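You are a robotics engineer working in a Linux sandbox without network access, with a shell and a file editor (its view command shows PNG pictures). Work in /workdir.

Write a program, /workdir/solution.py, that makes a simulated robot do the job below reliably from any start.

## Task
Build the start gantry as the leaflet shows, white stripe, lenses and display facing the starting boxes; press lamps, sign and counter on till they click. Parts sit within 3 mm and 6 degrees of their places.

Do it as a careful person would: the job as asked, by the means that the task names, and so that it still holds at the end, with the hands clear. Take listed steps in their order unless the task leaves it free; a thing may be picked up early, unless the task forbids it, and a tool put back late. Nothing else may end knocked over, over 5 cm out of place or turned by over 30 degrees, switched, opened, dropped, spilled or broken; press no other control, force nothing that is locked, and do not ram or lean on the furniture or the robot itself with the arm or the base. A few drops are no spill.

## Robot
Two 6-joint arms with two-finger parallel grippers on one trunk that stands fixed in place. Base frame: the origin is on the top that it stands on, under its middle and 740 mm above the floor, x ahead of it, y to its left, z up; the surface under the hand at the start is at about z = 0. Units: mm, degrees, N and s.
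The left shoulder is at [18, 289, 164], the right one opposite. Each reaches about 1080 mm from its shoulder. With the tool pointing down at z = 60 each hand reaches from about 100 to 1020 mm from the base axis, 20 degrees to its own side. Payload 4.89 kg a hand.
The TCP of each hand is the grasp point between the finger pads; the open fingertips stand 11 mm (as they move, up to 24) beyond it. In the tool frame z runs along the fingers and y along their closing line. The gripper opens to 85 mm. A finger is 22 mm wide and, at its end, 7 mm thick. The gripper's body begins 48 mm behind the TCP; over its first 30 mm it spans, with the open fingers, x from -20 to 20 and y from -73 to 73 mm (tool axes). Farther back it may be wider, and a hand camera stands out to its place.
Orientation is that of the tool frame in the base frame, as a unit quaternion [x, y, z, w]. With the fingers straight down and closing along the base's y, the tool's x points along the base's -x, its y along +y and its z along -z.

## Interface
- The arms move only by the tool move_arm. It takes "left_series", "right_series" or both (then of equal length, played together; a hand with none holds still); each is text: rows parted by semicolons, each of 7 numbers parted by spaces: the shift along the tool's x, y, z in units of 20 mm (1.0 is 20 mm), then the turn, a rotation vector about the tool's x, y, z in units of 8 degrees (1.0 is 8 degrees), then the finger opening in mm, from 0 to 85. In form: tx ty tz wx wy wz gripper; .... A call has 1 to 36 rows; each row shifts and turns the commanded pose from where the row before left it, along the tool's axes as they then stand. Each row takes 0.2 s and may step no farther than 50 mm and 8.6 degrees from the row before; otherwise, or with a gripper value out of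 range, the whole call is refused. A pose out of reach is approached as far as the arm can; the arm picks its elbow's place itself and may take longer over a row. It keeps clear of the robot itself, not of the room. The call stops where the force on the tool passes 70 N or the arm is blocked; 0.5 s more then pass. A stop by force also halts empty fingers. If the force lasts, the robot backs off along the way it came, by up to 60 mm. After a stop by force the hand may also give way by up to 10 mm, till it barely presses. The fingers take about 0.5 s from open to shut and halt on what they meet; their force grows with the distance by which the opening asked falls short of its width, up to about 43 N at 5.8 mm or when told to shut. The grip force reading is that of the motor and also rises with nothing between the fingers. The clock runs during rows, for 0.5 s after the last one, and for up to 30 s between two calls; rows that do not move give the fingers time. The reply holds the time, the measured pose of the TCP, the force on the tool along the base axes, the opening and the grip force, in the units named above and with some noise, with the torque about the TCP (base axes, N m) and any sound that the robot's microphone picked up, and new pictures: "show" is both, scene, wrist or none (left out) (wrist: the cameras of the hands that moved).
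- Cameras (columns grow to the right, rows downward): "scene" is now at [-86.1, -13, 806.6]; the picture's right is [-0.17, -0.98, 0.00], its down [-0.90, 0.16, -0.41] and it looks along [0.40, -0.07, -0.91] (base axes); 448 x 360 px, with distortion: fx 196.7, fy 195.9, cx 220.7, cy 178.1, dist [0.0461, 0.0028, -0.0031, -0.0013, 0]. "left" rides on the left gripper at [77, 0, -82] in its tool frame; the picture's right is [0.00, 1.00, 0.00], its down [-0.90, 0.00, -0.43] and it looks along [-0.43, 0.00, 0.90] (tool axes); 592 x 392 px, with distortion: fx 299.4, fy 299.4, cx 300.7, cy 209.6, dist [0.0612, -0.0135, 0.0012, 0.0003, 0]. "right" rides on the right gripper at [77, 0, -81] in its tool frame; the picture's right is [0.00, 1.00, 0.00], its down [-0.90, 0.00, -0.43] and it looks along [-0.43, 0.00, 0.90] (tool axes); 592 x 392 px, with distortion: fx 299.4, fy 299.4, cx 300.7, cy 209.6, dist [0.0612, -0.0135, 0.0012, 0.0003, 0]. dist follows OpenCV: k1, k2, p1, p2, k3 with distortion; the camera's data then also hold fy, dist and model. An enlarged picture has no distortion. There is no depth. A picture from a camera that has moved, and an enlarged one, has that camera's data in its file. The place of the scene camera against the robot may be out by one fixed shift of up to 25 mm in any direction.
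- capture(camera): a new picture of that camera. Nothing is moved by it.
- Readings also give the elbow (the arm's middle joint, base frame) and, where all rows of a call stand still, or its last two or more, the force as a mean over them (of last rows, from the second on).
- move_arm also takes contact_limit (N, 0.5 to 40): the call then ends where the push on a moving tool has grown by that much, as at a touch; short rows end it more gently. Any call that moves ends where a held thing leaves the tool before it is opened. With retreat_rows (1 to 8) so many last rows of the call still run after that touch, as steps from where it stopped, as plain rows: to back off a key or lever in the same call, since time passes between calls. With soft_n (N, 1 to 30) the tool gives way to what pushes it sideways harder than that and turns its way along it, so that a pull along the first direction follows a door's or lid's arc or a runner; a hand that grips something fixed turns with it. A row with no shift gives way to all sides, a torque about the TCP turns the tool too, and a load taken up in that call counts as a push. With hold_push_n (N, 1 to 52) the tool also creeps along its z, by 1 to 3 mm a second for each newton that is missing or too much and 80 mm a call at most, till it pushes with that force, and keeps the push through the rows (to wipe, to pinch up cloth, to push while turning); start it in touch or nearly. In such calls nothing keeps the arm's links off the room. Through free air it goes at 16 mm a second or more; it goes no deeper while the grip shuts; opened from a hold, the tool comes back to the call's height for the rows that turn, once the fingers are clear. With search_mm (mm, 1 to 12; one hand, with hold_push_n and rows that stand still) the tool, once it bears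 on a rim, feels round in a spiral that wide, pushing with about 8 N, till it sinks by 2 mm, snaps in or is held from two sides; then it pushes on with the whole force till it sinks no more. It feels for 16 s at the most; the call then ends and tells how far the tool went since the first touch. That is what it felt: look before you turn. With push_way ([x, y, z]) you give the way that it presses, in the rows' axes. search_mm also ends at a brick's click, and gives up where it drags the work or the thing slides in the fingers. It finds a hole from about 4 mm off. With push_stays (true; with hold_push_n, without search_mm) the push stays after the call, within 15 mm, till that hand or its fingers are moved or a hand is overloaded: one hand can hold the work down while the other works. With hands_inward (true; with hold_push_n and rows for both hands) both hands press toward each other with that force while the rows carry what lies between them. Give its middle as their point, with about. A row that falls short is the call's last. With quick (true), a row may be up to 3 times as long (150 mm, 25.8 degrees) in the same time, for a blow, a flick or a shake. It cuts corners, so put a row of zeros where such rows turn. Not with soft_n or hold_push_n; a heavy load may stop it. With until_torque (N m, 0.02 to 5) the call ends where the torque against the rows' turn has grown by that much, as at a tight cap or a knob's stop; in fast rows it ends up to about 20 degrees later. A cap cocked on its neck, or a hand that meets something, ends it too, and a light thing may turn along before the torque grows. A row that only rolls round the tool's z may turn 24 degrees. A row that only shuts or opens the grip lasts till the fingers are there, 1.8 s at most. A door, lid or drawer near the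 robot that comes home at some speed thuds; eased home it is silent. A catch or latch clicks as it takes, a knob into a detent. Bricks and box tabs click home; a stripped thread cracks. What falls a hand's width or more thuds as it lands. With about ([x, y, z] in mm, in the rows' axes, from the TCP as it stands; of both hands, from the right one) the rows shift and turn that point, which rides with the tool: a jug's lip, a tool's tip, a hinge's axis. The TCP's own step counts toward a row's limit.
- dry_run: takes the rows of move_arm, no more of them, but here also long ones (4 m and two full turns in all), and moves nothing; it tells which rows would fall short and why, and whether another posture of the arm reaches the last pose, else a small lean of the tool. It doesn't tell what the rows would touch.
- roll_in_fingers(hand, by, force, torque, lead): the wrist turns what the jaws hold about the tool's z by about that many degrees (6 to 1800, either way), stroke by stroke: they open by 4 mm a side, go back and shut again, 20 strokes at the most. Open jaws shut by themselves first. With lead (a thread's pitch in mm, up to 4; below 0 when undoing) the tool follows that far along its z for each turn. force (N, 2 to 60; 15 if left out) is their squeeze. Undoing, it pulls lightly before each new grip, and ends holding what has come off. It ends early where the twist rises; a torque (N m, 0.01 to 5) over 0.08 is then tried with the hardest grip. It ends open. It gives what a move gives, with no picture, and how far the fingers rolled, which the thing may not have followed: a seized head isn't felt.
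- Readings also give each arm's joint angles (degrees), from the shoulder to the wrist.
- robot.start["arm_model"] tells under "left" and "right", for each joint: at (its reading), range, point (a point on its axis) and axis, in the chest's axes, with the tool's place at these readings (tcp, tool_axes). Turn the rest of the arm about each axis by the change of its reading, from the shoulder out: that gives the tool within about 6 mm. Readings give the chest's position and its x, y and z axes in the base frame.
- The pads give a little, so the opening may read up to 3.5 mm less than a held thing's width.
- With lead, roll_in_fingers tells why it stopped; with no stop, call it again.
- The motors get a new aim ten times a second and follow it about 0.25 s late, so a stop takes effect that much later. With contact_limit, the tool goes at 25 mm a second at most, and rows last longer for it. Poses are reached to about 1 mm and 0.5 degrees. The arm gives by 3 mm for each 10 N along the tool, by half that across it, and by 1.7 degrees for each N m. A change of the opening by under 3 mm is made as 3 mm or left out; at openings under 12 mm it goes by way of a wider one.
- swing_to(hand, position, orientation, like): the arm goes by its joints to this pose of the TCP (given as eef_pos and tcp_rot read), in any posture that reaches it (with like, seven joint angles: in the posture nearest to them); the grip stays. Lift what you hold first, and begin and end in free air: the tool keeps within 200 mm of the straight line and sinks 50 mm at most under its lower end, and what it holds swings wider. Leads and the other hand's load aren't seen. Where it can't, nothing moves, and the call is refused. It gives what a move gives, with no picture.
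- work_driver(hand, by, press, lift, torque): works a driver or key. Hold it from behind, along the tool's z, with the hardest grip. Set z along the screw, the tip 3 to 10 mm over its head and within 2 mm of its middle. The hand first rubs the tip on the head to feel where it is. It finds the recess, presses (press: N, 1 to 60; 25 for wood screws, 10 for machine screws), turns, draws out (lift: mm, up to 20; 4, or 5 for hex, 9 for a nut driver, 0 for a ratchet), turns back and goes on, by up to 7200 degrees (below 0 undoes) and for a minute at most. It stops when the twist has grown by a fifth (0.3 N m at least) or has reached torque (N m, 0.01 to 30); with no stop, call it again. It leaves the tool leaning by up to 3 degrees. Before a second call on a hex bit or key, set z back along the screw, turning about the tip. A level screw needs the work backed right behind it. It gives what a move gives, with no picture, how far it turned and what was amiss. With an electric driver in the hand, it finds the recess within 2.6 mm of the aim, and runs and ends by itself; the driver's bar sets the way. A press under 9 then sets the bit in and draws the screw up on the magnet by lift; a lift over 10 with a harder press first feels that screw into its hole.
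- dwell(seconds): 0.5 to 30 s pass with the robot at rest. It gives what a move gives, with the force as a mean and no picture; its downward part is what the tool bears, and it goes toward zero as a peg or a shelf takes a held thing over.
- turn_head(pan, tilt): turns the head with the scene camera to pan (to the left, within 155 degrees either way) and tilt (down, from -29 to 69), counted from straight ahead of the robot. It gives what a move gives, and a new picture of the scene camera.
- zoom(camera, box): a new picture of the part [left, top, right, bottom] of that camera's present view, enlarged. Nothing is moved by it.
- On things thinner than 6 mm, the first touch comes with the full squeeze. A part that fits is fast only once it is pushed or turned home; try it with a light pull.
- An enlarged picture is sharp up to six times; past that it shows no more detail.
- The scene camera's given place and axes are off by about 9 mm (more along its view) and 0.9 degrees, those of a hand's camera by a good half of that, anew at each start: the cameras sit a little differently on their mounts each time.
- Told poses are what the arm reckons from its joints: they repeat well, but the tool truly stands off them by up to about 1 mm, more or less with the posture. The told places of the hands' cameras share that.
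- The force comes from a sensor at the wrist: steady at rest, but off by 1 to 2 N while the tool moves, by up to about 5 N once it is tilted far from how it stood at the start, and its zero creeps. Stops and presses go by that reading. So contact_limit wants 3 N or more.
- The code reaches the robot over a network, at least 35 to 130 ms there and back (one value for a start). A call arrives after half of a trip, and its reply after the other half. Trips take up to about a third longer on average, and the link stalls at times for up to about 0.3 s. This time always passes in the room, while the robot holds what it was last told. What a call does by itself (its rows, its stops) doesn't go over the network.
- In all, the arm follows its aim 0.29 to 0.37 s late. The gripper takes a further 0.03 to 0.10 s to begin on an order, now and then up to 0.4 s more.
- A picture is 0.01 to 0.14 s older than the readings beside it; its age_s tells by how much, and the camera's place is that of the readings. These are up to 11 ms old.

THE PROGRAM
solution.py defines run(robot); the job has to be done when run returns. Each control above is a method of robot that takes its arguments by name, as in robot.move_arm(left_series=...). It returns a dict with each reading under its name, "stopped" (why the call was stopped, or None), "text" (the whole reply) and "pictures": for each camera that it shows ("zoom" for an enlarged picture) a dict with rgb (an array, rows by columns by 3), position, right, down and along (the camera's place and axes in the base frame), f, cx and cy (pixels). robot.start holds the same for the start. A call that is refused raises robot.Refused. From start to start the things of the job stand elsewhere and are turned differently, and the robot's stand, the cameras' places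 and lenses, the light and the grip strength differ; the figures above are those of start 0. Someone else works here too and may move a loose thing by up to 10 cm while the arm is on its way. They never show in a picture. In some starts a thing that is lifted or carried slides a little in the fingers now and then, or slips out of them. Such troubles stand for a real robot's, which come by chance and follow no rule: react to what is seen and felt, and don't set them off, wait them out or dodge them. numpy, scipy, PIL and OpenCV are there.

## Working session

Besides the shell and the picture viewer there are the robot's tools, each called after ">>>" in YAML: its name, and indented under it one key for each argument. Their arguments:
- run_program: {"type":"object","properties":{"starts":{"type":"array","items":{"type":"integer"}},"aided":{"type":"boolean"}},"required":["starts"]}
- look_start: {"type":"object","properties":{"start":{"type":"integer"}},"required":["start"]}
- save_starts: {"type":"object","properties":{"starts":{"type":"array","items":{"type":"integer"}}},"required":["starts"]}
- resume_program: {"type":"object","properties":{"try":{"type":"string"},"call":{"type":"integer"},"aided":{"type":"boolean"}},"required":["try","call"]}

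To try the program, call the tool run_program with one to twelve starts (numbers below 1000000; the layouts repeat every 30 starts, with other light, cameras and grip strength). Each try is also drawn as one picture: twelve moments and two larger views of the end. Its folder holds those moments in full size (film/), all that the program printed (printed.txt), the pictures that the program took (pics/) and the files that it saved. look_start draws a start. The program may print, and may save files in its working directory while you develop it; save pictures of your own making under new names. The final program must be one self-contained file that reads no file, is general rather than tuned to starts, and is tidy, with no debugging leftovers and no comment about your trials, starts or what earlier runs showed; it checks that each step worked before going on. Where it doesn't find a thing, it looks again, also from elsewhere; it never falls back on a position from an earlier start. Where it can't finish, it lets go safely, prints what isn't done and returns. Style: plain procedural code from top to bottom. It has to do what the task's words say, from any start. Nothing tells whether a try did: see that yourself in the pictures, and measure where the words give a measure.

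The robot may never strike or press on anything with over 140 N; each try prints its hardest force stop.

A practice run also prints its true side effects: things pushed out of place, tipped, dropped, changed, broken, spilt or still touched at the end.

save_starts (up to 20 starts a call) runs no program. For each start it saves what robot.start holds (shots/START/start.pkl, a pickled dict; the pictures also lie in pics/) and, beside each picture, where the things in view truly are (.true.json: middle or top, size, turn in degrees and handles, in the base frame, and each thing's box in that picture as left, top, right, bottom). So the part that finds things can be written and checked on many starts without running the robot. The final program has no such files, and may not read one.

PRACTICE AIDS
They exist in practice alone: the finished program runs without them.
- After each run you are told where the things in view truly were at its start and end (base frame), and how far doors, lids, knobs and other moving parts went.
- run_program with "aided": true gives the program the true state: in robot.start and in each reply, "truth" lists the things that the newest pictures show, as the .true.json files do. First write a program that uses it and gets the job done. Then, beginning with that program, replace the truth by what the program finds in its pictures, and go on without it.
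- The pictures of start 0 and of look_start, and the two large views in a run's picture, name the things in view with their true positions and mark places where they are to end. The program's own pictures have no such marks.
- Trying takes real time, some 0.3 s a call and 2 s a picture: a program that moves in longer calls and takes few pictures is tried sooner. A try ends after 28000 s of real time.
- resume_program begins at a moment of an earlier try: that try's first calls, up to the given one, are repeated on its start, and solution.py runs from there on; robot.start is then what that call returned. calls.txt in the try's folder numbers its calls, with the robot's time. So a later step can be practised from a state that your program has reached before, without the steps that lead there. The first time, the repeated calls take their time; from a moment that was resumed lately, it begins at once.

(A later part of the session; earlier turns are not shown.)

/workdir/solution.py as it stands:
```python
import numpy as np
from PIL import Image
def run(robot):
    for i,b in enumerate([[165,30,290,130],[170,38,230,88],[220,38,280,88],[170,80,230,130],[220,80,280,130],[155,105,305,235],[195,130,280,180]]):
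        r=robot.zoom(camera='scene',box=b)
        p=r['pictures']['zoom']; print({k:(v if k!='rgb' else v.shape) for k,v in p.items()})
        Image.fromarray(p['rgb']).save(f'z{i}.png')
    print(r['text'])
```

View /tmp/a.png

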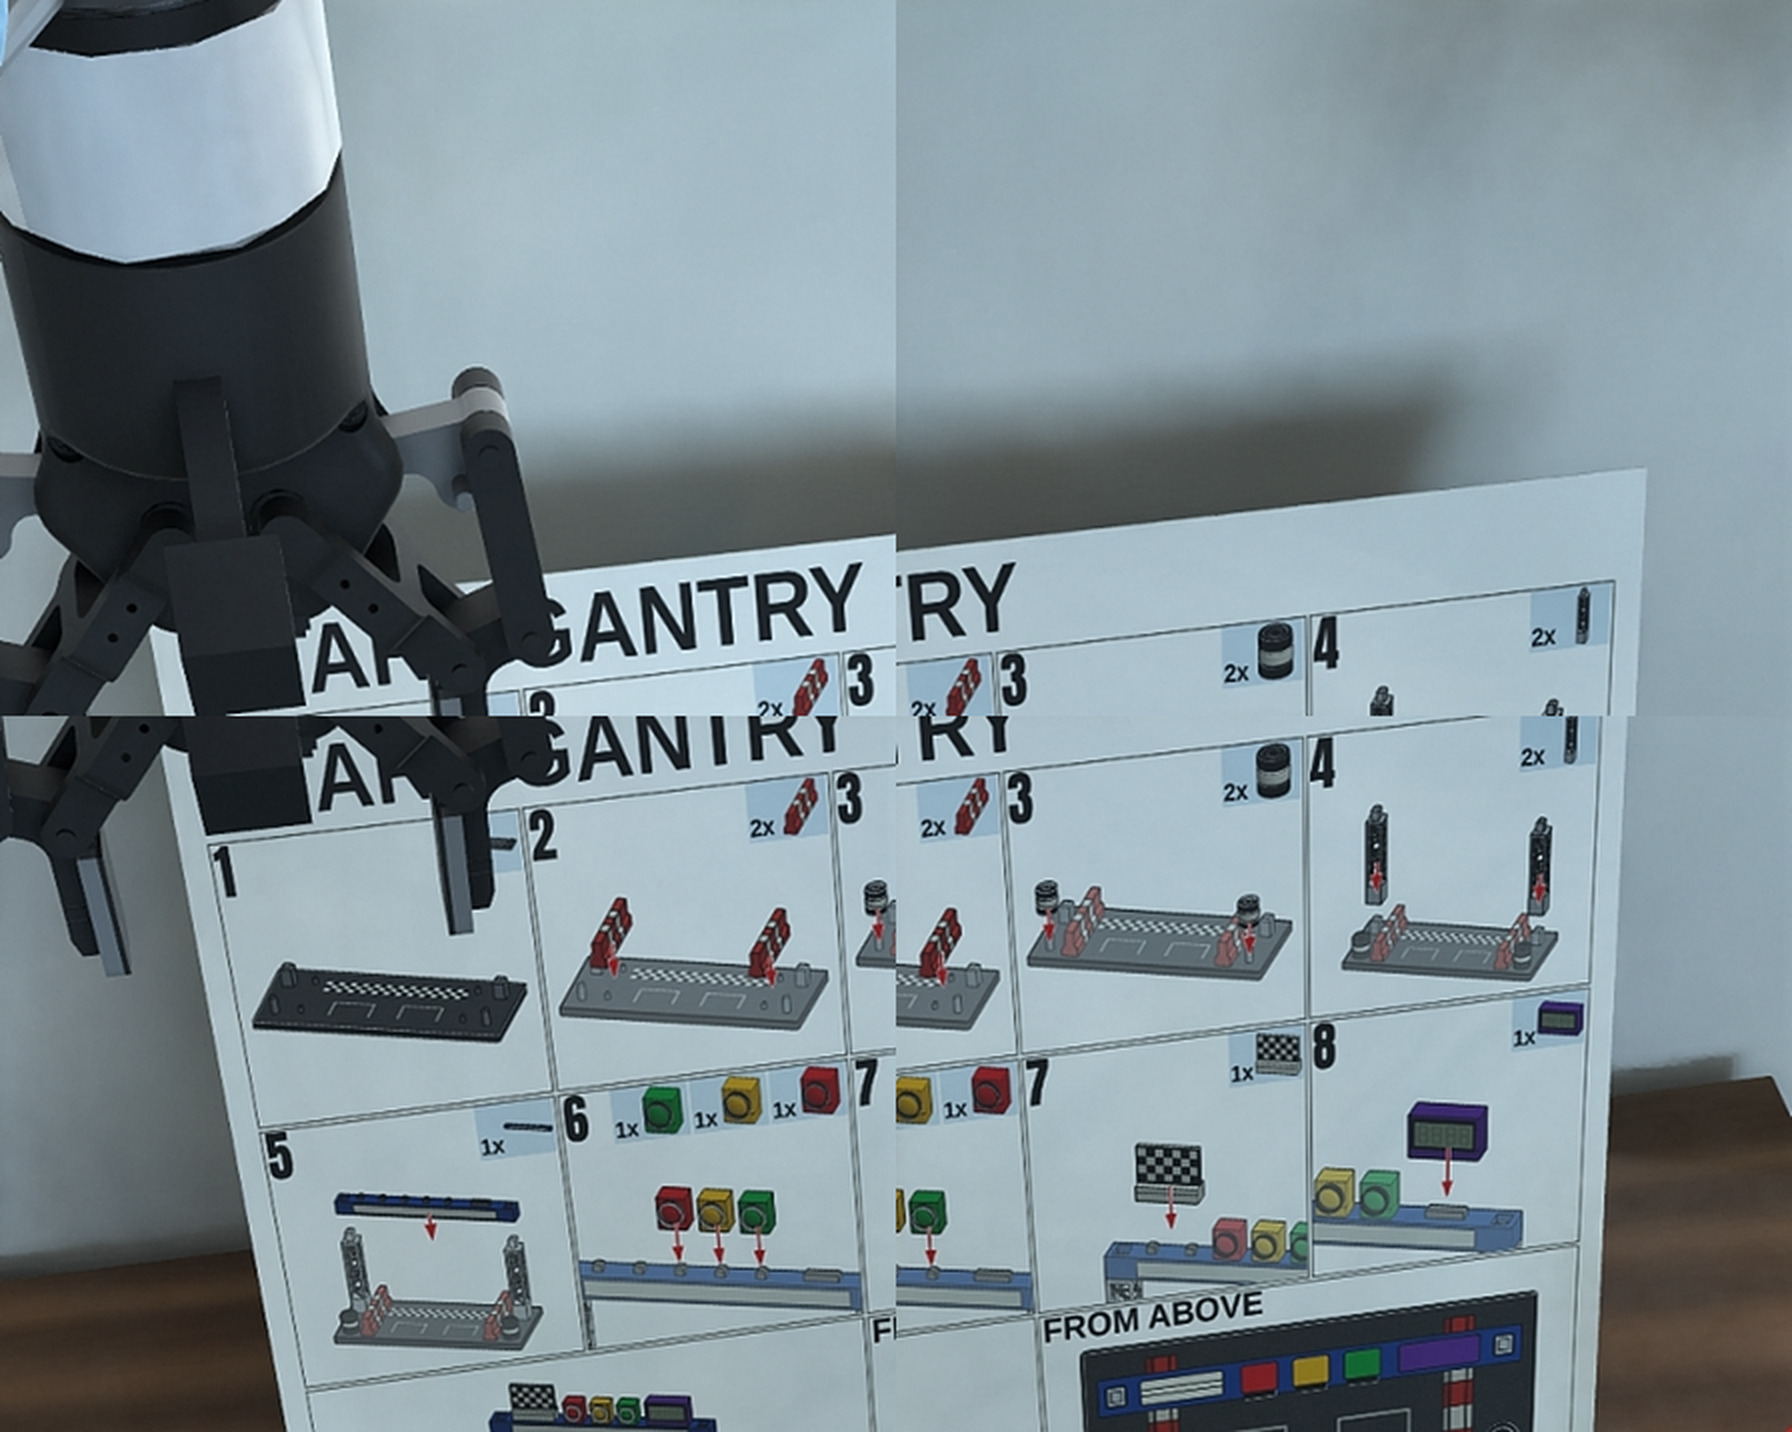

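View /tmp/b.png

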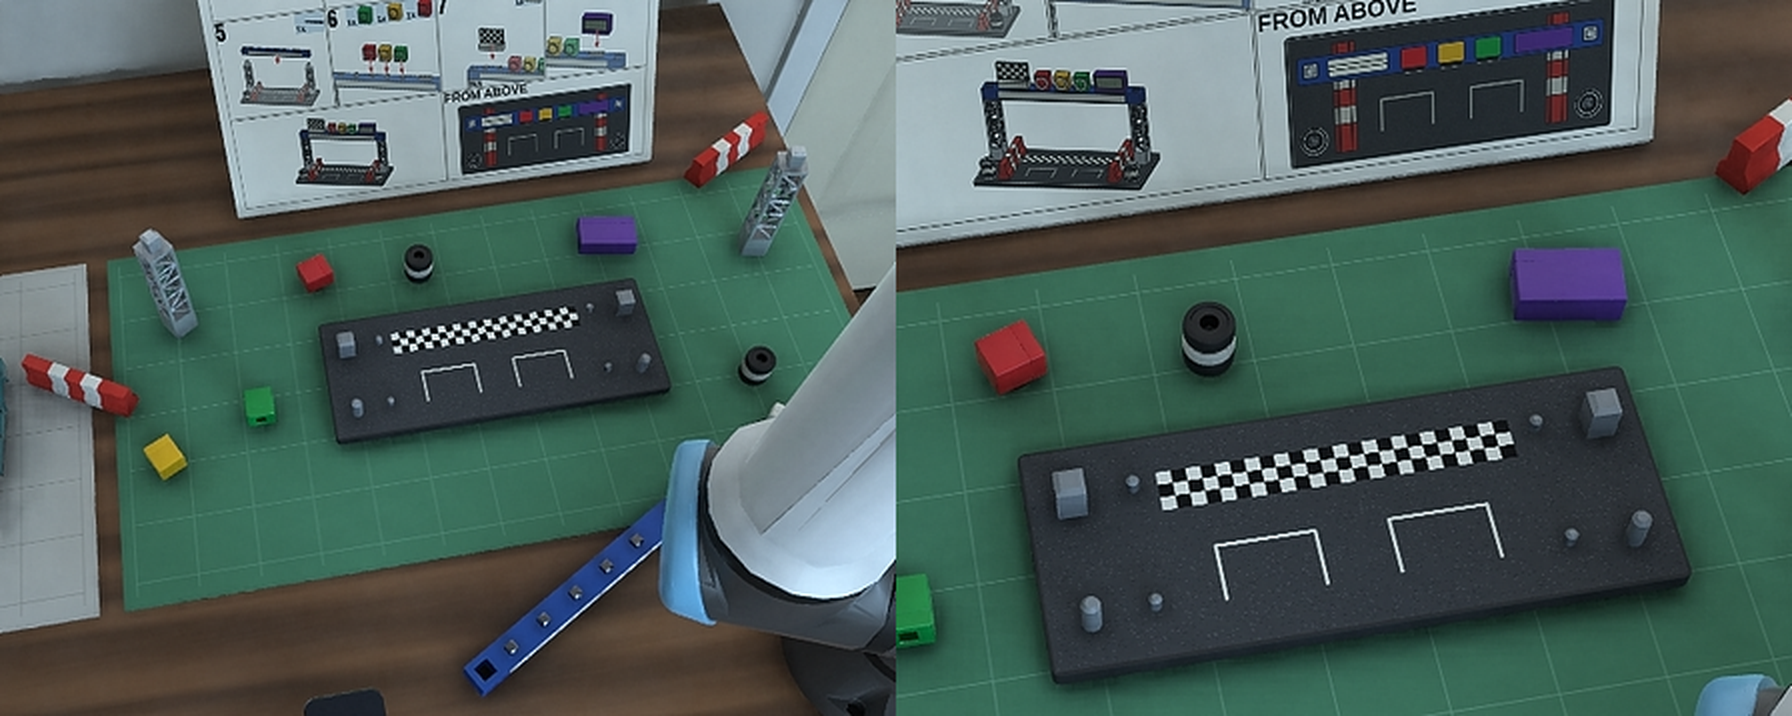

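```bash
cd /workdir; cat > /tmp/all.py <<'E'
import json,glob,pickle
for s in range(20):
    th={}
    for c in ['scene','left','right']:
        for t in json.load(open(f'shots/{s}/pics/000_{c}.true.json'))['things']:
            th[(t['name'],tuple(t['centre']))]=t
    d=pickle.load(open(f'shots/{s}/start.pkl','rb'))
    print('==',s,d['left_eef_pos'],d['right_eef_pos'],d['head pan, tilt'],d['chest position'],d['pictures']['scene']['position'],d['pictures']['scene']['f'],d['pictures']['left']['f'])
    print('; '.join(f"{t['name'].split()[0] if 'lamp' in t['name'] else t['name'].split()[-1]} {[int(x) for x in t['centre']]} y{t['yaw']:.0f} t{t['tilt']}" for k,t in sorted(th.items())))
E
python3 /tmp/all.py; python3 -c "
from PIL import Image
W=Image.new('RGB',(5*400,4*400))
for s in range(20):
    W.paste(Image.open(f'shots/{s}/pics/000_scene.png').crop((120,40,320,240)).resize((400,400),Image.LANCZOS),(400*(s%5),400*(s//5)))
W.save('/tmp/a.png')"
```

```text
== 0 [547.5, 124.6, 271.6] [514.9, -353.0, 272.8] [-9.9, 65.9] [0.1, 0.1, 164.1] [-86.1 -13.  806.6] 196.7 299.4
beam [156, -200, 15] y-37 t1; sign [402, -395, 8] y-96 t101; leaflet [664, -184, 133] y-91 t0; green [474, -84, 13] y-170 t90; tower [392, 99, 70] y-69 t0; tower [482, -373, 70] y-118 t0; counter [475, -440, 11] y-170 t90; red [233, 66, 13] y-54 t90; deck [445, 400, 14] y-90 t0; plate [365, -175, 19] y-90 t0; barrier [470, -168, 17] y19 t0; barrier [587, 94, 15] y-142 t0; shell [359, 290, 24] y-93 t0; stack [435, 18, 17] y-164 t0; stack [457, -297, 17] y177 t0; yellow [239, -32, 13] y-4 t90
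== 1 [561.1, 2.7, 322.4] [555.2, -470.4, 335.2] [-10.1, 62.5] [0.0, -0.1, 164.1] [-80.  -14.4 811.3] 183.0 299.4
beam [153, -221, 15] y-61 t1; leaflet [664, -175, 133] y-90 t0; green [349, 37, 13] y90 t90; tower [449, -450, 70] y-102 t0; tower [455, 100, 70] y-55 t0; counter [479, -312, 11] y-100 t90; red [481, -30, 13] y-160 t90; plate [365, -175, 19] y-90 t0; barrier [398, 191, 17] y-30 t0; barrier [559, -460, 16] y-149 t2; stack [312, -404, 17] y67 t0; stack [473, -128, 17] y-2 t0; yellow [315, 121, 13] y-63 t90
== 2 [560.6, -26.3, 322.6] [208.6, -790.1, 306.4] [-34.2, 57.8] [0.1, -0.1, 163.9] [-86.2 -50.3 818.2] 185.6 299.4
beam [202, -80, 16] y178 t0; sign [233, -395, 8] y-27 t101; leaflet [665, -268, 133] y-90 t0; green [236, -219, 13] y-62 t90; tower [379, -475, 70] y-119 t0; tower [505, -102, 70] y-78 t0; counter [182, -543, 11] y-105 t94; red [256, 2, 13] y121 t90; plate [365, -275, 19] y-90 t0; barrier [508, -238, 17] y-32 t0; barrier [509, 74, 17] y87 t0; shell [359, 190, 24] y-93 t0; stack [253, -477, 17] y-121 t0; stack [376, -3, 17] y80 t0; yellow [142, -297, 11] y-145 t90
== 3 [643.3, 76.5, 268.8] [581.8, -534.7, 285.9] [-14.5, 65.1] [-0.2, -0.1, 164.2] [-86.  -19.2 807.7] 221.8 299.4
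beam [124, -186, 15] y148 t1; sign [373, -416, 8] y-62 t101; leaflet [664, -175, 133] y-90 t0; green [284, 37, 13] y-99 t90; tower [457, 75, 70] y-122 t0; tower [477, -412, 70] y-108 t0; counter [470, -173, 11] y-75 t90; red [259, -45, 13] y50 t90; barrier [582, 93, 16] y-43 t6; shell [359, 290, 24] y-93 t0; stack [363, 18, 17] y-163 t0; yellow [485, -42, 13] y-42 t90
== 4 [471.3, -53.5, 249.9] [297.0, -771.1, 267.1] [-30.2, 63.8] [0.1, 0.0, 163.8] [-91.8 -39.7 809.4] 206.6 299.4
beam [272, -326, 16] y-90 t0; sign [147, -503, 6] y71 t101; leaflet [665, -288, 133] y-90 t0; green [374, -21, 13] y-4 t90; tower [442, 10, 70] y-99 t0; tower [479, -573, 70] y-68 t0; counter [509, -276, 11] y130 t90; red [433, 107, 13] y46 t90; deck [445, 300, 14] y-90 t0; plate [365, -275, 19] y-90 t0; barrier [100, -211, 15] y-123 t0; barrier [414, -511, 17] y-178 t0; shell [359, 190, 24] y-93 t0; stack [460, -213, 17] y167 t0; stack [497, -367, 17] y77 t0; yellow [230, -94, 13] y-160 t90
== 5 [560.9, -3.7, 330.6] [398.6, -595.9, 294.3] [-23.2, 62.5] [-0.1, -0.0, 164.1] [-85.4 -32.1 811.3] 214.4 299.4
beam [205, -201, 16] y-83 t0; sign [258, -432, 8] y145 t101; leaflet [606, -198, 133] y-91 t0; green [63, -96, 11] y-83 t90; tower [430, 53, 70] y-74 t0; tower [438, -505, 70] y-81 t0; counter [422, -187, 11] y-101 t90; red [68, -172, 11] y165 t90; barrier [380, 39, 17] y180 t0; barrier [435, -361, 17] y-141 t0; stack [198, 90, 17] y-38 t0; stack [543, -487, 15] y59 t0; yellow [136, -286, 13] y-106 t98
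== 6 [560.8, -4.3, 308.5] [470.1, -592.0, 332.1] [-21.6, 63.7] [0.1, -0.0, 164.0] [-86.5 -29.2 809.5] 188.6 299.4
beam [157, -276, 16] y98 t0; sign [455, -482, 7] y109 t101; leaflet [564, -225, 133] y-90 t0; green [318, 7, 13] y87 t90; tower [319, 80, 70] y-82 t0; tower [366, -449, 70] y-115 t0; counter [57, -150, 9] y157 t90; red [421, -217, 13] y159 t90; barrier [367, -331, 17] y4 t0; barrier [370, -82, 17] y-166 t0; stack [243, -19, 17] y-6 t0; yellow [405, 79, 13] y28 t90
== 7 [559.2, 41.3, 309.0] [471.9, -413.4, 265.8] [-16.4, 62.3] [0.0, -0.1, 164.2] [-81.8 -23.1 811.5] 214.9 299.4
beam [268, -105, 16] y-92 t0; sign [187, -295, 7] y94 t97; leaflet [664, -124, 133] y-89 t0; green [491, 24, 13] y101 t90; tower [434, 109, 70] y-89 t0; tower [491, -301, 70] y-87 t0; counter [106, -118, 9] y-3 t90; red [319, 154, 13] y-38 t90; plate [365, -175, 19] y-90 t0; barrier [281, -410, 17] y137 t0; barrier [492, 162, 17] y-82 t0; shell [359, 290, 24] y-93 t0; stack [221, -61, 17] y-14 t0; stack [320, -489, 17] y77 t0; yellow [475, -195, 13] y-122 t90
== 8 [556.5, 68.8, 245.7] [528.6, -376.9, 267.7] [5.4, 68.8] [0.2, -0.1, 163.8] [-90.7   6.5 802.9] 168.6 299.4
beam [184, 11, 16] y-88 t0; sign [434, -131, 8] y-145 t101; leaflet [617, -113, 133] y-90 t0; green [207, -215, 13] y-117 t90; tower [303, -365, 70] y-106 t0; tower [308, 140, 70] y-112 t0; counter [419, -450, 11] y40 t90; red [105, -63, 11] y-44 t90; plate [315, -125, 19] y-90 t0; barrier [413, -324, 17] y-101 t0; barrier [443, 219, 17] y8 t0; shell [309, 340, 24] y-93 t0; stack [343, 87, 17] y149 t0; stack [423, -209, 17] y84 t0; yellow [246, 262, 13] y127 t90
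== 9 [474.2, -33.8, 280.6] [381.5, -456.2, 329.0] [-37.9, 61.0] [0.1, 0.1, 164.2] [-93.9 -51.5 813.3] 183.5 299.4
beam [177, -369, 15] y-83 t3; sign [260, -694, 8] y-24 t101; rest [445, 200, 8] y-90 t0; nut [375, 172, 8] y-90 t0; green [251, -291, 13] y-145 t90; tower [381, -181, 70] y-60 t0; tower [406, -614, 70] y-65 t0; counter [251, -612, 11] y167 t90; red [478, -129, 13] y85 t90; deck [445, 200, 14] y-90 t0; plate [365, -375, 19] y-90 t0; barrier [484, -413, 17] y-34 t0; barrier [613, -651, 15] y91 t0; shell [359, 90, 24] y-93 t0; stack [472, -320, 17] y156 t0; yellow [146, -144, 11] y-11 t90
== 10 [474.2, -10.9, 287.0] [454.9, -388.3, 283.2] [-25.5, 61.5] [0.0, -0.1, 164.0] [-85.1 -35.8 812.6] 202.5 299.4
beam [134, -180, 14] y92 t0; sign [498, -286, 8] y124 t101; leaflet [664, -175, 133] y-90 t0; green [462, -44, 13] y153 t90; tower [365, 51, 70] y-103 t0; tower [476, -435, 70] y-103 t0; counter [207, -398, 11] y17 t90; red [163, 28, 11] y26 t90; plate [365, -175, 19] y-90 t0; barrier [320, -403, 17] y-174 t0; barrier [427, 69, 17] y-174 t0; shell [359, 290, 24] y-93 t0; stack [248, -316, 17] y-122 t0; stack [350, 115, 17] y-133 t0; yellow [487, -135, 13] y-121 t90
== 11 [558.3, 53.0, 275.2] [582.9, -499.3, 335.8] [-14.3, 55.8] [0.1, 0.0, 164.0] [-70.2 -22.9 821.4] 185.2 299.4
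beam [234, -173, 16] y-89 t0; leaflet [664, -175, 133] y-90 t0; green [262, 97, 13] y53 t90; tower [446, -407, 70] y-87 t0; tower [478, 89, 70] y-108 t0; counter [399, -463, 11] y-177 t90; red [316, 22, 13] y172 t90; deck [445, 400, 14] y-90 t0; plate [365, -175, 19] y-90 t0; barrier [158, -270, 16] y145 t2; barrier [497, 173, 17] y80 t0; shell [359, 290, 24] y-93 t0; stack [333, 94, 17] y168 t0; stack [380, -390, 17] y-5 t0; yellow [476, 14, 13] y-161 t90
== 12 [558.3, -57.4, 309.0] [477.5, -578.6, 290.4] [-25.0, 64.2] [-0.0, 0.1, 163.8] [-89.2 -33.  808.8] 218.2 299.4
beam [245, -270, 16] y-91 t0; sign [398, -391, 8] y-172 t101; leaflet [656, -150, 133] y-91 t0; green [414, 36, 13] y-115 t90; tower [358, 28, 70] y-84 t0; tower [372, -468, 70] y-81 t0; counter [97, -232, 9] y-4 t90; red [111, -32, 11] y-31 t90; plate [365, -175, 19] y-90 t0; barrier [162, -143, 16] y47 t2; barrier [485, -319, 17] y159 t0; stack [43, -93, 15] y32 t0; stack [490, -441, 17] y128 t0; yellow [306, 100, 13] y-87 t90
== 13 [560.5, -24.9, 320.4] [424.8, -503.9, 293.6] [-11.6, 63.3] [-0.0, -0.0, 164.1] [-81.9 -16.1 810. ] 213.3 299.4
beam [109, -179, 14] y-86 t0; sign [472, -495, 8] y9 t101; leaflet [664, -175, 133] y-90 t0; green [226, -178, 13] y-156 t90; tower [475, -318, 70] y-54 t0; tower [478, 24, 70] y-107 t0; counter [477, -419, 11] y-40 t90; red [359, 31, 13] y139 t90; plate [365, -175, 19] y-90 t0; barrier [404, -405, 17] y5 t0; barrier [482, 126, 17] y90 t0; stack [249, 103, 17] y76 t0; yellow [414, 36, 13] y122 t90
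== 14 [540.0, 150.7, 274.1] [565.5, -400.0, 251.3] [-9.0, 64.5] [-0.0, -0.1, 164.0] [-83.3 -12.2 808.5] 190.6 299.4
beam [195, -200, 16] y-94 t0; sign [347, -331, 8] y83 t101; rest [395, 450, 8] y-90 t0; leaflet [614, -125, 133] y-90 t0; green [594, 168, 11] y-136 t90; tower [363, 152, 70] y-78 t0; tower [425, -377, 70] y-78 t0; counter [413, -434, 11] y27 t90; red [453, -65, 13] y18 t90; deck [395, 450, 14] y-90 t0; barrier [92, 71, 15] y-7 t0; barrier [454, -168, 17] y116 t0; shell [309, 340, 24] y-93 t0; stack [118, -249, 15] y0 t0; stack [420, 15, 17] y112 t0; yellow [198, -13, 13] y157 t90
== 15 [558.0, 59.7, 340.0] [485.3, -353.0, 265.9] [-20.8, 59.1] [0.0, 0.1, 164.0] [-78.6 -30.9 816.1] 198.0 299.4
beam [410, -58, 16] y-89 t0; sign [468, -308, 8] y-28 t101; leaflet [614, -125, 133] y-90 t0; green [472, 129, 13] y76 t90; tower [338, -357, 70] y-87 t0; tower [409, 122, 70] y-110 t0; counter [251, -352, 11] y22 t90; red [142, -9, 13] y-167 t90; plate [315, -125, 19] y-90 t0; barrier [293, -416, 17] y72 t0; barrier [332, 105, 17] y36 t0; stack [518, 194, 15] y-120 t0; stack [552, -415, 15] y-49 t0; yellow [229, 80, 13] y-6 t90
== 16 [474.6, -10.7, 256.6] [208.0, -918.9, 297.0] [-29.3, 59.1] [-0.2, -0.1, 164.1] [-84.1 -42.5 816.1] 231.2 299.4
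beam [259, -367, 16] y-92 t0; sign [475, -703, 8] y-10 t103; rest [445, 200, 8] y-90 t0; nut [375, 172, 8] y-90 t0; nut [375, 220, 8] y-90 t0; green [200, -141, 13] y-66 t90; tower [337, -585, 70] y-90 t0; tower [422, -121, 70] y-75 t0; red [492, -279, 13] y-58 t90; deck [445, 200, 14] y-90 t0; barrier [245, -667, 17] y107 t0; barrier [489, -414, 17] y-96 t0; shell [359, 90, 24] y-93 t0; stack [304, -108, 17] y91 t0; stack [517, -537, 17] y120 t0; wheel [313, 200, 19] y180 t90
== 17 [550.6, 109.9, 269.5] [599.9, -448.9, 261.3] [-9.0, 65.0] [0.0, 0.1, 164.0] [-84.3 -12.  807.7] 206.1 299.4
beam [190, -94, 16] y-55 t0; sign [371, -479, 8] y-23 t101; rest [445, 400, 8] y-90 t0; leaflet [664, -192, 133] y-90 t0; green [261, 120, 13] y-118 t90; tower [394, 17, 70] y-115 t0; tower [451, -481, 70] y-89 t0; counter [571, -458, 10] y147 t94; red [324, 22, 13] y59 t90; deck [445, 400, 14] y-90 t0; plate [365, -175, 19] y-90 t0; barrier [379, 143, 17] y122 t0; barrier [384, -408, 17] y-106 t0; shell [359, 290, 24] y-93 t0; stack [602, 80, 15] y107 t0; yellow [460, -94, 13] y57 t90
== 18 [535.0, 170.0, 341.1] [572.7, -381.8, 293.9] [-20.0, 68.8] [0.0, 0.1, 164.0] [-94.5 -23.8 802.9] 216.4 299.4
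beam [207, -173, 16] y87 t0; sign [440, -19, 8] y104 t101; leaflet [614, -125, 133] y-90 t0; green [384, 183, 13] y-71 t90; tower [342, 85, 70] y-94 t0; tower [425, -383, 70] y-109 t0; red [520, 161, 11] y-164 t90; barrier [258, 141, 17] y-103 t0; barrier [434, -319, 17] y85 t0; shell [309, 340, 24] y-93 t0; stack [277, 87, 17] y72 t0; stack [469, -129, 17] y-26 t0; yellow [128, -12, 11] y118 t90
== 19 [558.7, 44.9, 326.1] [618.9, -490.5, 276.5] [-17.0, 68.8] [0.0, 0.1, 164.0] [-93.5 -20.3 803. ] 188.9 299.4
beam [266, -72, 16] y-89 t0; sign [455, -330, 8] y-100 t101; leaflet [664, -192, 133] y-90 t0; green [490, -143, 13] y99 t90; tower [426, -443, 70] y-63 t0; tower [498, 59, 70] y-83 t0; red [502, 11, 13] y137 t90; plate [365, -175, 19] y-90 t0; barrier [413, 79, 17] y-149 t0; barrier [553, -469, 17] y-128 t2; shell [359, 290, 24] y-93 t0; stack [365, -371, 17] y150 t0; stack [491, -54, 17] y134 t0
```

View /tmp/a.png

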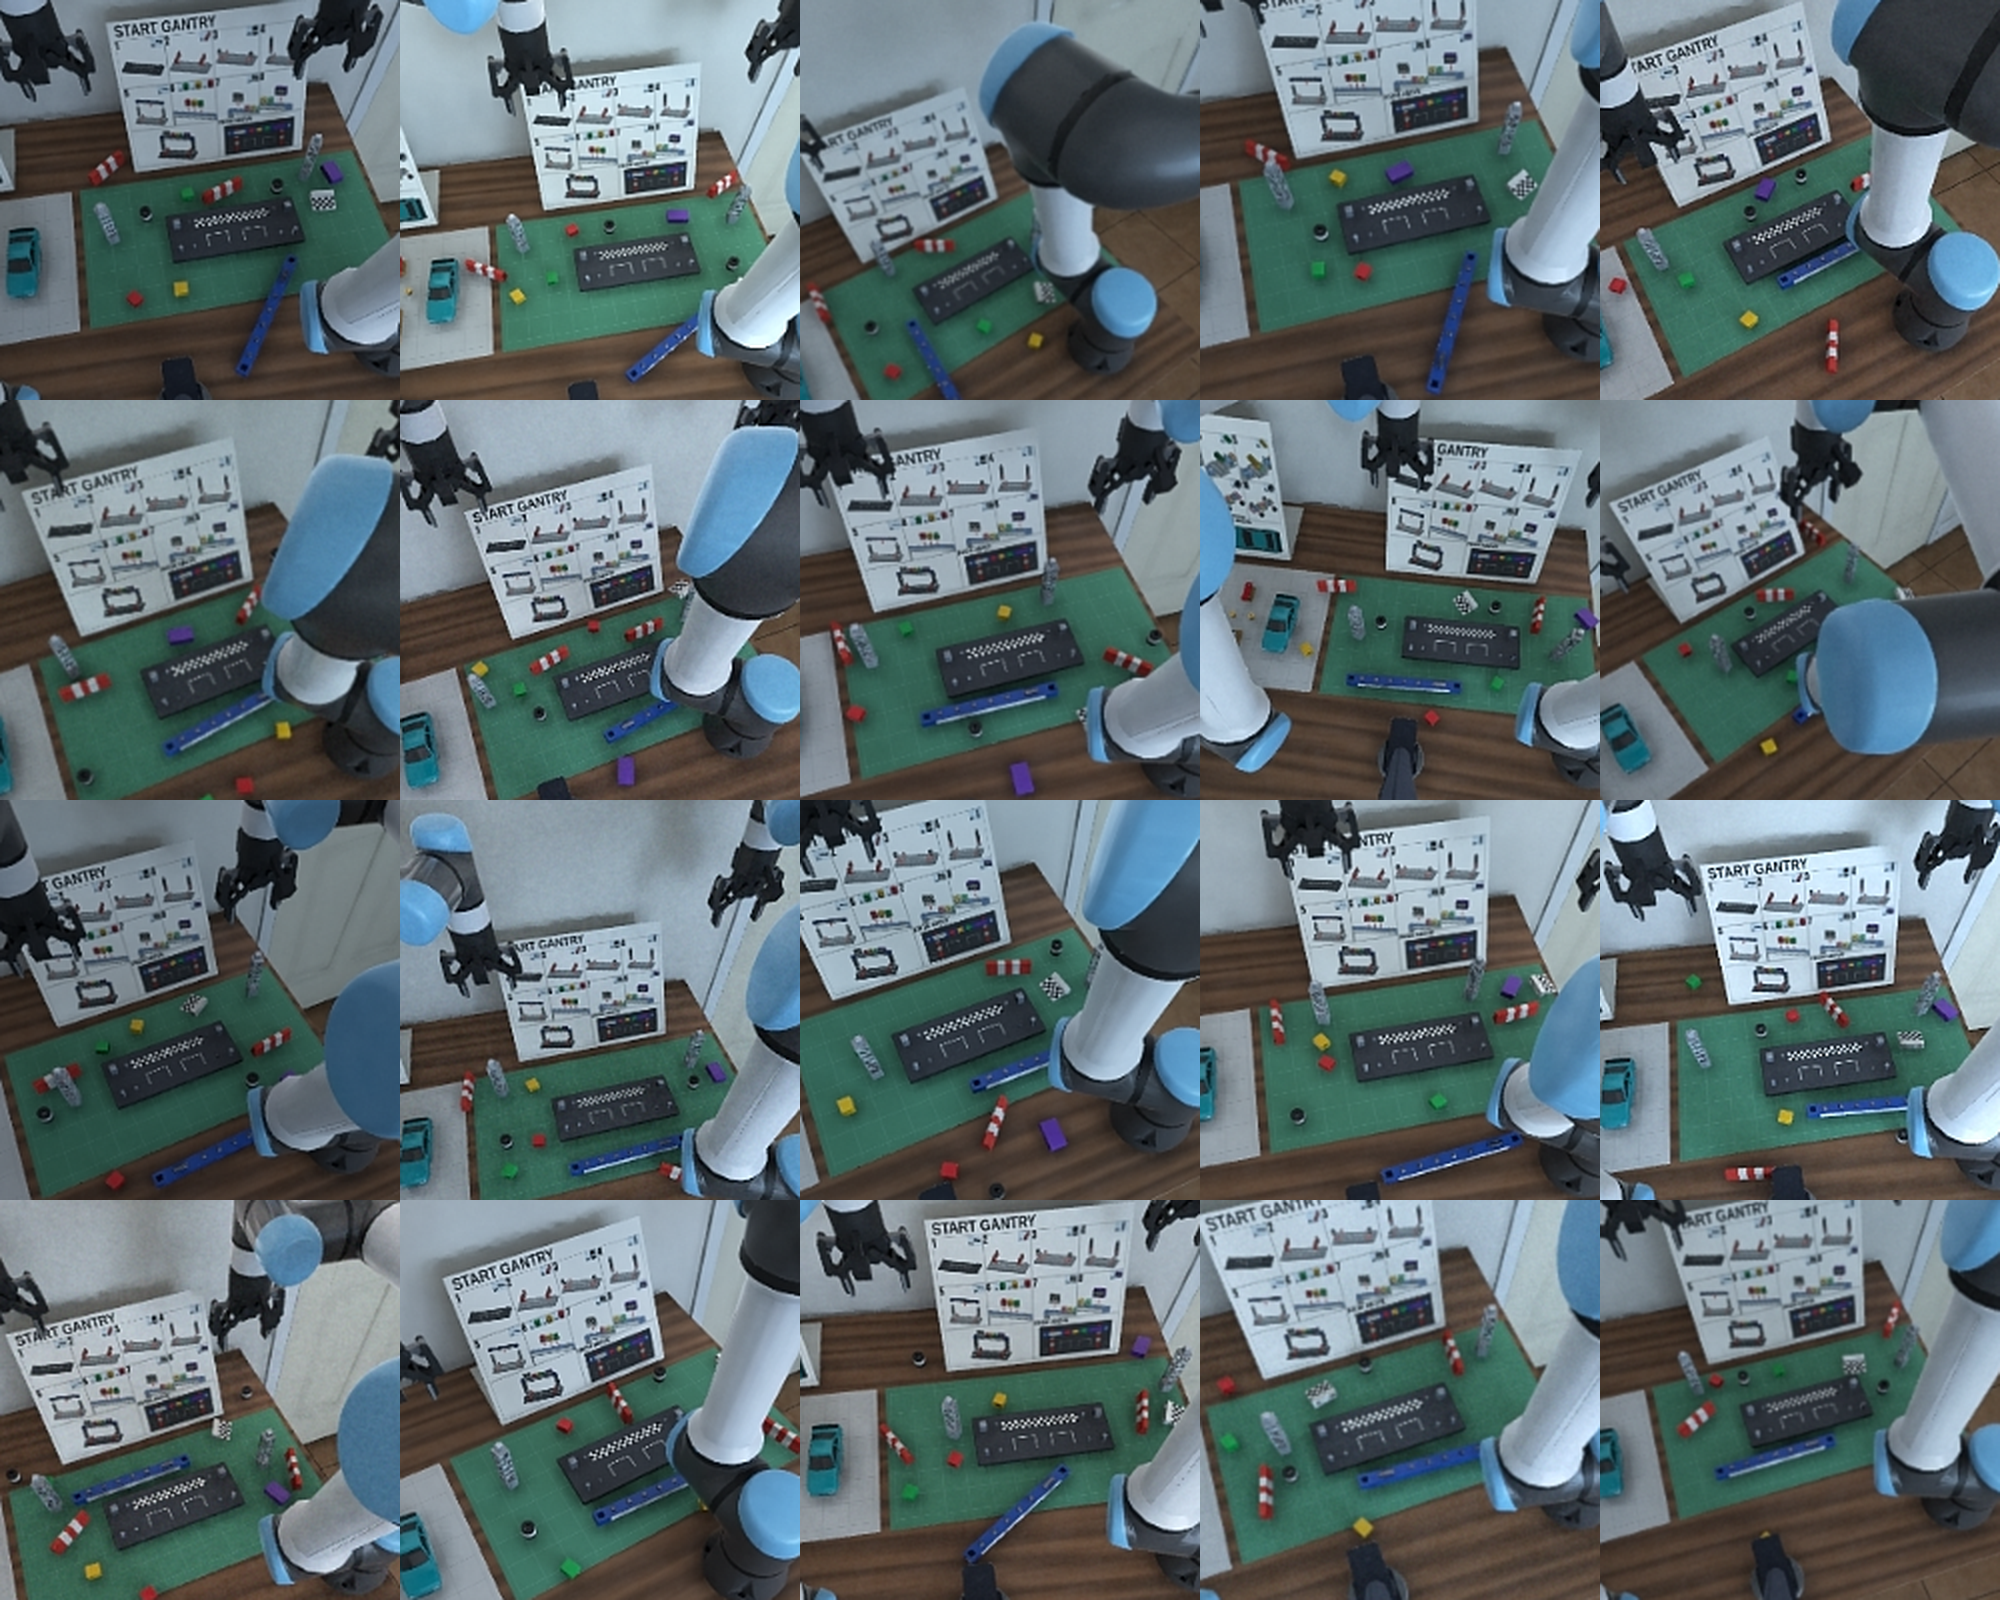

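View /workdir/runs/003_start1/film.png

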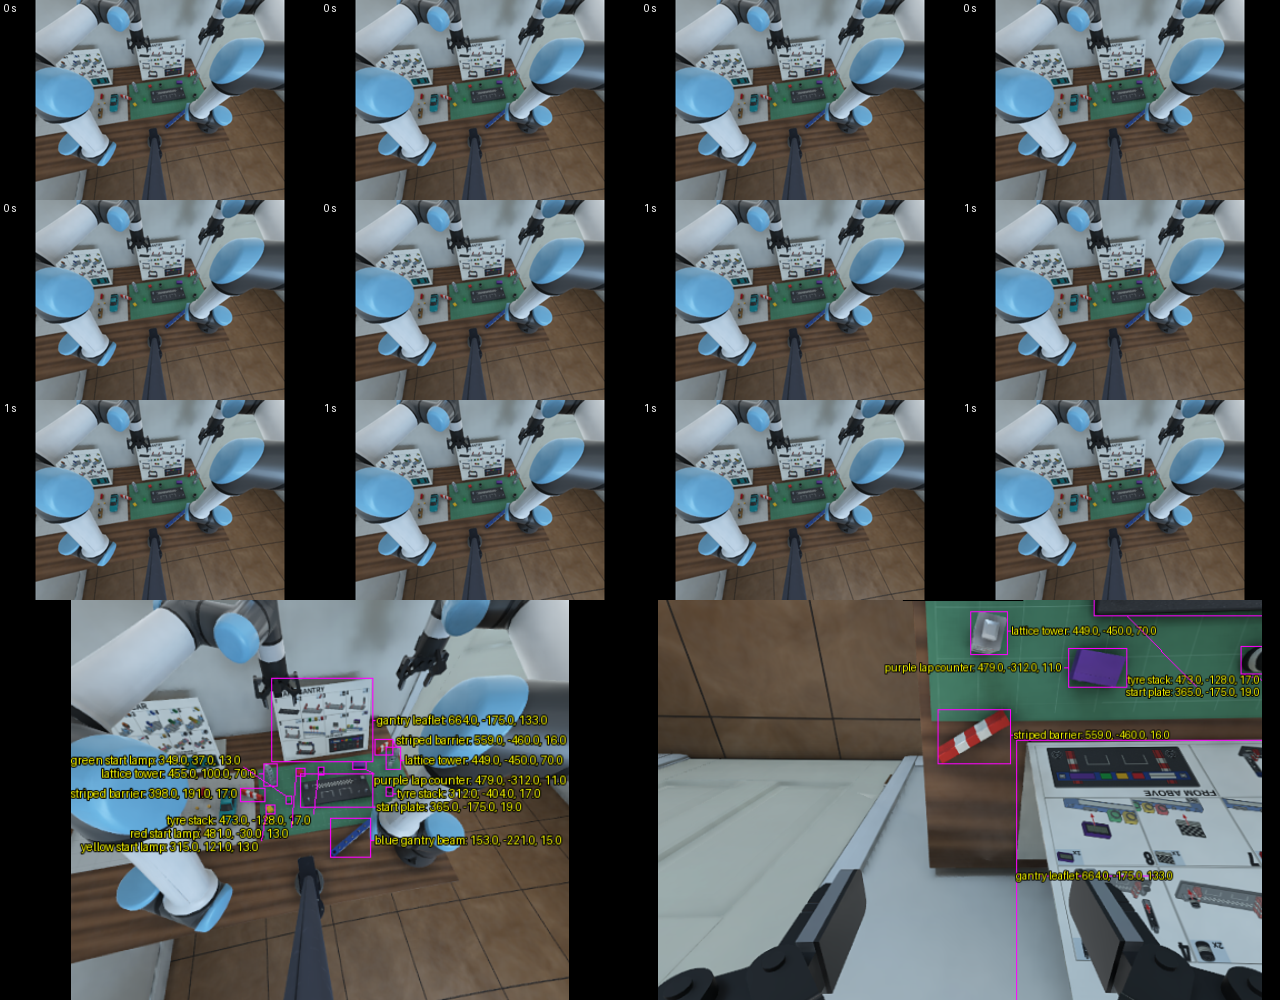

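```bash
mkdir -p /workdir/dev; cd /workdir; cat > dev/x0.py <<'E'
import numpy as np, pickle, time
from scipy.spatial.transform import Rotation as Rot
from PIL import Image
S={}
def pose(hand):
    r=S['last']; return np.array(r[hand+'_eef_pos'],float), Rot.from_quat(r[hand+'_tcp_rot']).as_matrix()
def rows(p0,R0,way,g,step=45,turn=8):
    out=[]
    for p1,R1 in way:
        w=Rot.from_matrix(R0.T@R1).as_rotvec()
        n=max(1,int(np.ceil(max(np.linalg.norm(p1-p0)/step,np.degrees(np.linalg.norm(w))/turn))))
        for i in range(n):
            R=R0@Rot.from_rotvec(w*i/n).as_matrix()
            out.append(list(R.T@(p1-p0)/n/20)+list(np.degrees(w)/n/8)+[g])
        p0,R0=p1,R1
    return out
def txt(rs): return '; '.join(' '.join('%.4f'%x for x in r) for r in rs)
def go(robot,hand,way,g=85,step=45,turn=8,**kw):
    p,R=pose(hand)
    rs=rows(p,R,[(np.array(a,float),b) for a,b in way],g,step,turn)
    for i in range(0,len(rs),36):
        r=robot.move_arm(**{hand+'_series':txt(rs[i:i+36])},**kw); S['last']=r
        if r['stopped']: print('STOP',r['stopped']); break
    p,R=pose(hand)
    print(hand,'at',p,'err',np.round(p-way[-1][0],2),np.round(np.degrees(Rot.from_matrix(R.T@way[-1][1]).as_rotvec()),2),'F',r[hand+'_ft_force'],'w',r[hand+'_grip_width'],r[hand+'_grasp_force'],r['time_s'])
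    return r
def Rz(a): return Rot.from_euler('z',a,degrees=True).as_matrix()
def Ry(a): return Rot.from_euler('y',a,degrees=True).as_matrix()
def Rx(a): return Rot.from_euler('x',a,degrees=True).as_matrix()
DOWN=np.diag([-1.,1,-1])
def ori(yaw,tilt=0): return Rz(yaw)@Ry(-tilt)@DOWN
CP=np.array([77,0,-82.]); CA=np.array([-.431,0,.902])
def aim(target,dist,yaw,tilt=0):
    R=ori(yaw,tilt); return np.array(target,float)-R@(CP+CA*dist),R
def shot(robot,hand,target,size,name):
    p,R=pose(hand); c=p+R@CP; v=np.array(target,float)-c
    a=R@CA; rt=R[:,1]; dn=np.cross(a,rt)
    u=300.7+299.4*(v@rt)/(v@a); w=209.6+299.4*(v@dn)/(v@a); h=max(33,299.4*size/2/(v@a)); 
    box=[int(max(0,u-h*1.51)),int(max(0,w-h)),int(min(592,u+h*1.51)),int(min(392,w+h))]
    r=robot.zoom(camera=hand,box=box); z=r['pictures']['zoom']
    Image.fromarray(z['rgb']).save(name+'.png'); pickle.dump(z,open(name+'.pkl','wb'))
    return z
E
cat dev/x0.py > solution.py; cat >> solution.py <<'E'
def run(robot):
    S['last']=robot.start
    print(robot.start['truth'])
    t=time.time()
    H='right'
    go(robot,'left',[([450,250,300],DOWN)])
    # plate
    go(robot,H,[([450,-300,300],DOWN),aim([365,-175,10],280,0,-15)])
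    shot(robot,H,[365,-175,10],240,'plate')
    shot(robot,H,[365,-300,10],130,'plateR')
    shot(robot,H,[365,-50,10],130,'plateL')
    go(robot,H,[aim([365,-175,10],280,0,0),aim([365,-280,10],250,0,35)])
    shot(robot,H,[395,-290,20],60,'peg1')
    shot(robot,H,[330,-290,20],60,'peg2')
    shot(robot,H,[482,-373,70],150,'tower')
    shot(robot,H,[482,-373,125],50,'towertop')
    shot(robot,H,[482,-373,15],50,'towerfoot')
    shot(robot,H,[457,-297,17],50,'tyre')
    shot(robot,H,[470,-168,17],90,'barrier')
    shot(robot,H,[402,-395,8],70,'sign')
    shot(robot,H,[475,-440,8],70,'counter')
    go(robot,H,[aim([365,-175,10],330,0,0)])
    p,R=pose(H)
    go(robot,H,[aim([640,-184,100],330,0,20)])
    r=shot(robot,H,[640,-184,100],350,'leaf')
    for k,y in enumerate([-40,-130,-230,-330]):
        shot(robot,H,[690,y,175],90,'leafa%d'%k)
        shot(robot,H,[640,y,105],90,'leafb%d'%k)
    shot(robot,H,[600,-90,45],100,'leafc0')
    shot(robot,H,[600,-290,45],120,'leafc1')
    r=robot.dry_run(right_series='0 0 50 0 0 0 85'); print(r)
    print(time.time()-t)
E
```

```text
(no output)
```

>>> run_program:
  starts: [0]
  aided: true

```text
start 0: the program ran to its end; ended at 15 s after 29 calls; force stops 0; side effects: none; picture: runs/004_start0/film.png
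truly, at the start (base frame, mm): striped barrier middle [587.0, 94.0, 15.0], turned -142.0 degrees; tyre stack middle [435.0, 18.0, 17.0], turned -164.0 degrees; lattice tower middle [392.0, 99.0, 70.0], turned -69.0 degrees; striped barrier middle [470.0, -168.0, 17.0], turned 19.0 degrees; tyre stack middle [457.0, -297.0, 17.0], turned 177.0 degrees; lattice tower middle [482.0, -373.0, 70.0], turned -118.0 degrees; blue gantry beam middle [156.0, -200.0, 15.0], turned -37.0 degrees; red start lamp middle [233.0, 66.0, 13.0], turned -54.0 degrees; yellow start lamp middle [239.0, -32.0, 13.0], turned -4.0 degrees; green start lamp middle [474.0, -84.0, 13.0], turned -170.0 degrees; chequered sign middle [402.0, -395.0, 8.0], turned -96.0 degrees; purple lap counter middle [475.0, -440.0, 11.0], turned -170.0 degrees; gantry leaflet middle [664.0, -184.0, 133.0], turned -91.0 degrees; teal body shell middle [359.0, 290.0, 24.0], turned -93.0 degrees; start plate middle [365.0, -175.0, 19.0], turned -90.0 degrees; red top deck middle [445.0, 400.0, 14.0], turned -90.0 degrees
truly, at the end (base frame, mm): striped barrier middle [587.0, 94.0, 15.0], turned -142.0 degrees; tyre stack middle [435.0, 18.0, 17.0], turned -164.0 degrees; lattice tower middle [392.0, 99.0, 70.0], turned -69.0 degrees; striped barrier middle [470.0, -168.0, 17.0], turned 19.0 degrees; tyre stack middle [457.0, -297.0, 17.0], turned 177.0 degrees; lattice tower middle [482.0, -373.0, 70.0], turned -118.0 degrees; blue gantry beam middle [156.0, -200.0, 15.0], turned -37.0 degrees; red start lamp middle [233.0, 66.0, 13.0], turned -54.0 degrees; yellow start lamp middle [239.0, -32.0, 13.0], turned -4.0 degrees; green start lamp middle [474.0, -84.0, 13.0], turned -170.0 degrees; chequered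 sign middle [402.0, -395.0, 8.0], turned -96.0 degrees; purple lap counter middle [475.0, -440.0, 11.0], turned -170.0 degrees; gantry leaflet middle [664.0, -184.0, 133.0], turned -91.0 degrees; teal body shell middle [359.0, 290.0, 24.0], turned -93.0 degrees; start plate middle [365.0, -175.0, 19.0], turned -90.0 degrees; red top deck middle [445.0, 400.0, 14.0], turned -90.0 degrees
om here)', 'right hand would fall short': 'row 1 (row 1: joint 2 at its end (1 is at the shoulder); short by 138.0 mm and 0.0 degrees; no clear posture reaches the last pose from here)', 'truth': [{'name': 'striped barrier', 'centre': [587.0, 94.0, 15.0], 'size': [20.0, 100.0, 30.0], 'yaw': -142.0, 'tilt': 0, 'foot_top_z': [0.0, 30.0]}, {'name': 'tyre stack', 'centre': [435.0, 18.0, 17.0], 'size': [26.0, 26.0, 30.0], 'yaw': -164.0, 'tilt': 0, 'foot_top_z': [2.0, 32.0]}, {'name': 'lattice tower', 'centre': [392.0, 99.0, 70.0], 'size': [24.0, 24.0, 136.0], 'yaw': -69.0, 'tilt': 0, 'foot_top_z': [2.0, 138.0]}, {'name': 'striped barrier', 'centre': [470.0, -168.0, 17.0], 'size': [20.0, 100.0, 30.0], 'yaw': 19.0, 'tilt': 0, 'foot_top_z': [2.0, 32.0]}, {'name': 'tyre stack', 'centre': [457.0, -297.0, 17.0], 'size': [26.0, 26.0, 30.0], 'yaw': 177.0, 'tilt': 0, 'foot_top_z': [2.0, 32.0]}, {'name': 'lattice tower', 'centre': [482.0, -373.0, 70.0], 'size': [24.0, 24.0, 136.0], 'yaw': -118.0, 'tilt': 0, 'foot_top_z': [2.0, 138.0]}, {'name': 'blue gantry beam', 'centre': [156.0, -200.0, 15.0], 'size': [280.0, 24.0, 27.0], 'yaw': -37.0, 'tilt': 1, 'foot_top_z': [0.0, 30.0]}, {'name': 'red start lamp', 'centre': [233.0, 66.0, 13.0], 'size': [24.0, 22.0, 27.0], 'yaw': -54.0, 'tilt': 90, 'foot_top_z': [2.0, 24.0]}, {'name': 'yellow start lamp', 'centre': [239.0, -32.0, 13.0], 'size': [24.0, 22.0, 27.0],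 'yaw': -4.0, 'tilt': 90, 'foot_top_z': [2.0, 24.0]}, {'name': 'green start lamp', 'centre': [474.0, -84.0, 13.0], 'size': [24.0, 22.0, 27.0], 'yaw': -170.0, 'tilt': 90, 'foot_top_z': [2.0, 24.0]}, {'name': 'chequered sign', 'centre': [402.0, -395.0, 8.0], 'size': [54.0, 16.0, 45.0], 'yaw': -96.0, 'tilt': 101, 'foot_top_z': [-4.0, 20.0]}, {'name': 'purple lap counter', 'centre': [475.0, -440.0, 11.0], 'size': [54.0, 18.0, 32.0], 'yaw': -170.0, 'tilt': 90, 'foot_top_z': [2.0, 20.0]}, {'name': 'gantry leaflet', 'centre': [664.0, -184.0, 133.0], 'size': [420.0, 193.0, 265.0], 'yaw': -91.0, 'tilt': 0, 'foot_top_z': [0.0, 265.0]}, {'name': 'teal body shell', 'centre': [359.0, 290.0, 24.0], 'size': [62.0, 156.0, 44.0], 'yaw': -93.0, 'tilt': 0, 'foot_top_z': [2.0, 46.0]}, {'name': 'start plate', 'centre': [365.0, -175.0, 19.0], 'size': [300.0, 120.0, 34.0], 'yaw': -90.0, 'tilt': 0, 'foot_top_z': [2.0, 36.0]}, {'name': 'red top deck', 'centre': [445.0, 400.0, 14.0], 'size': [16.0, 56.0, 2.0], 'yaw': -90.0, 'tilt': 0, 'foot_top_z': [13.0, 16.0]}], 'pictures': {}}
22.661131858825684
```

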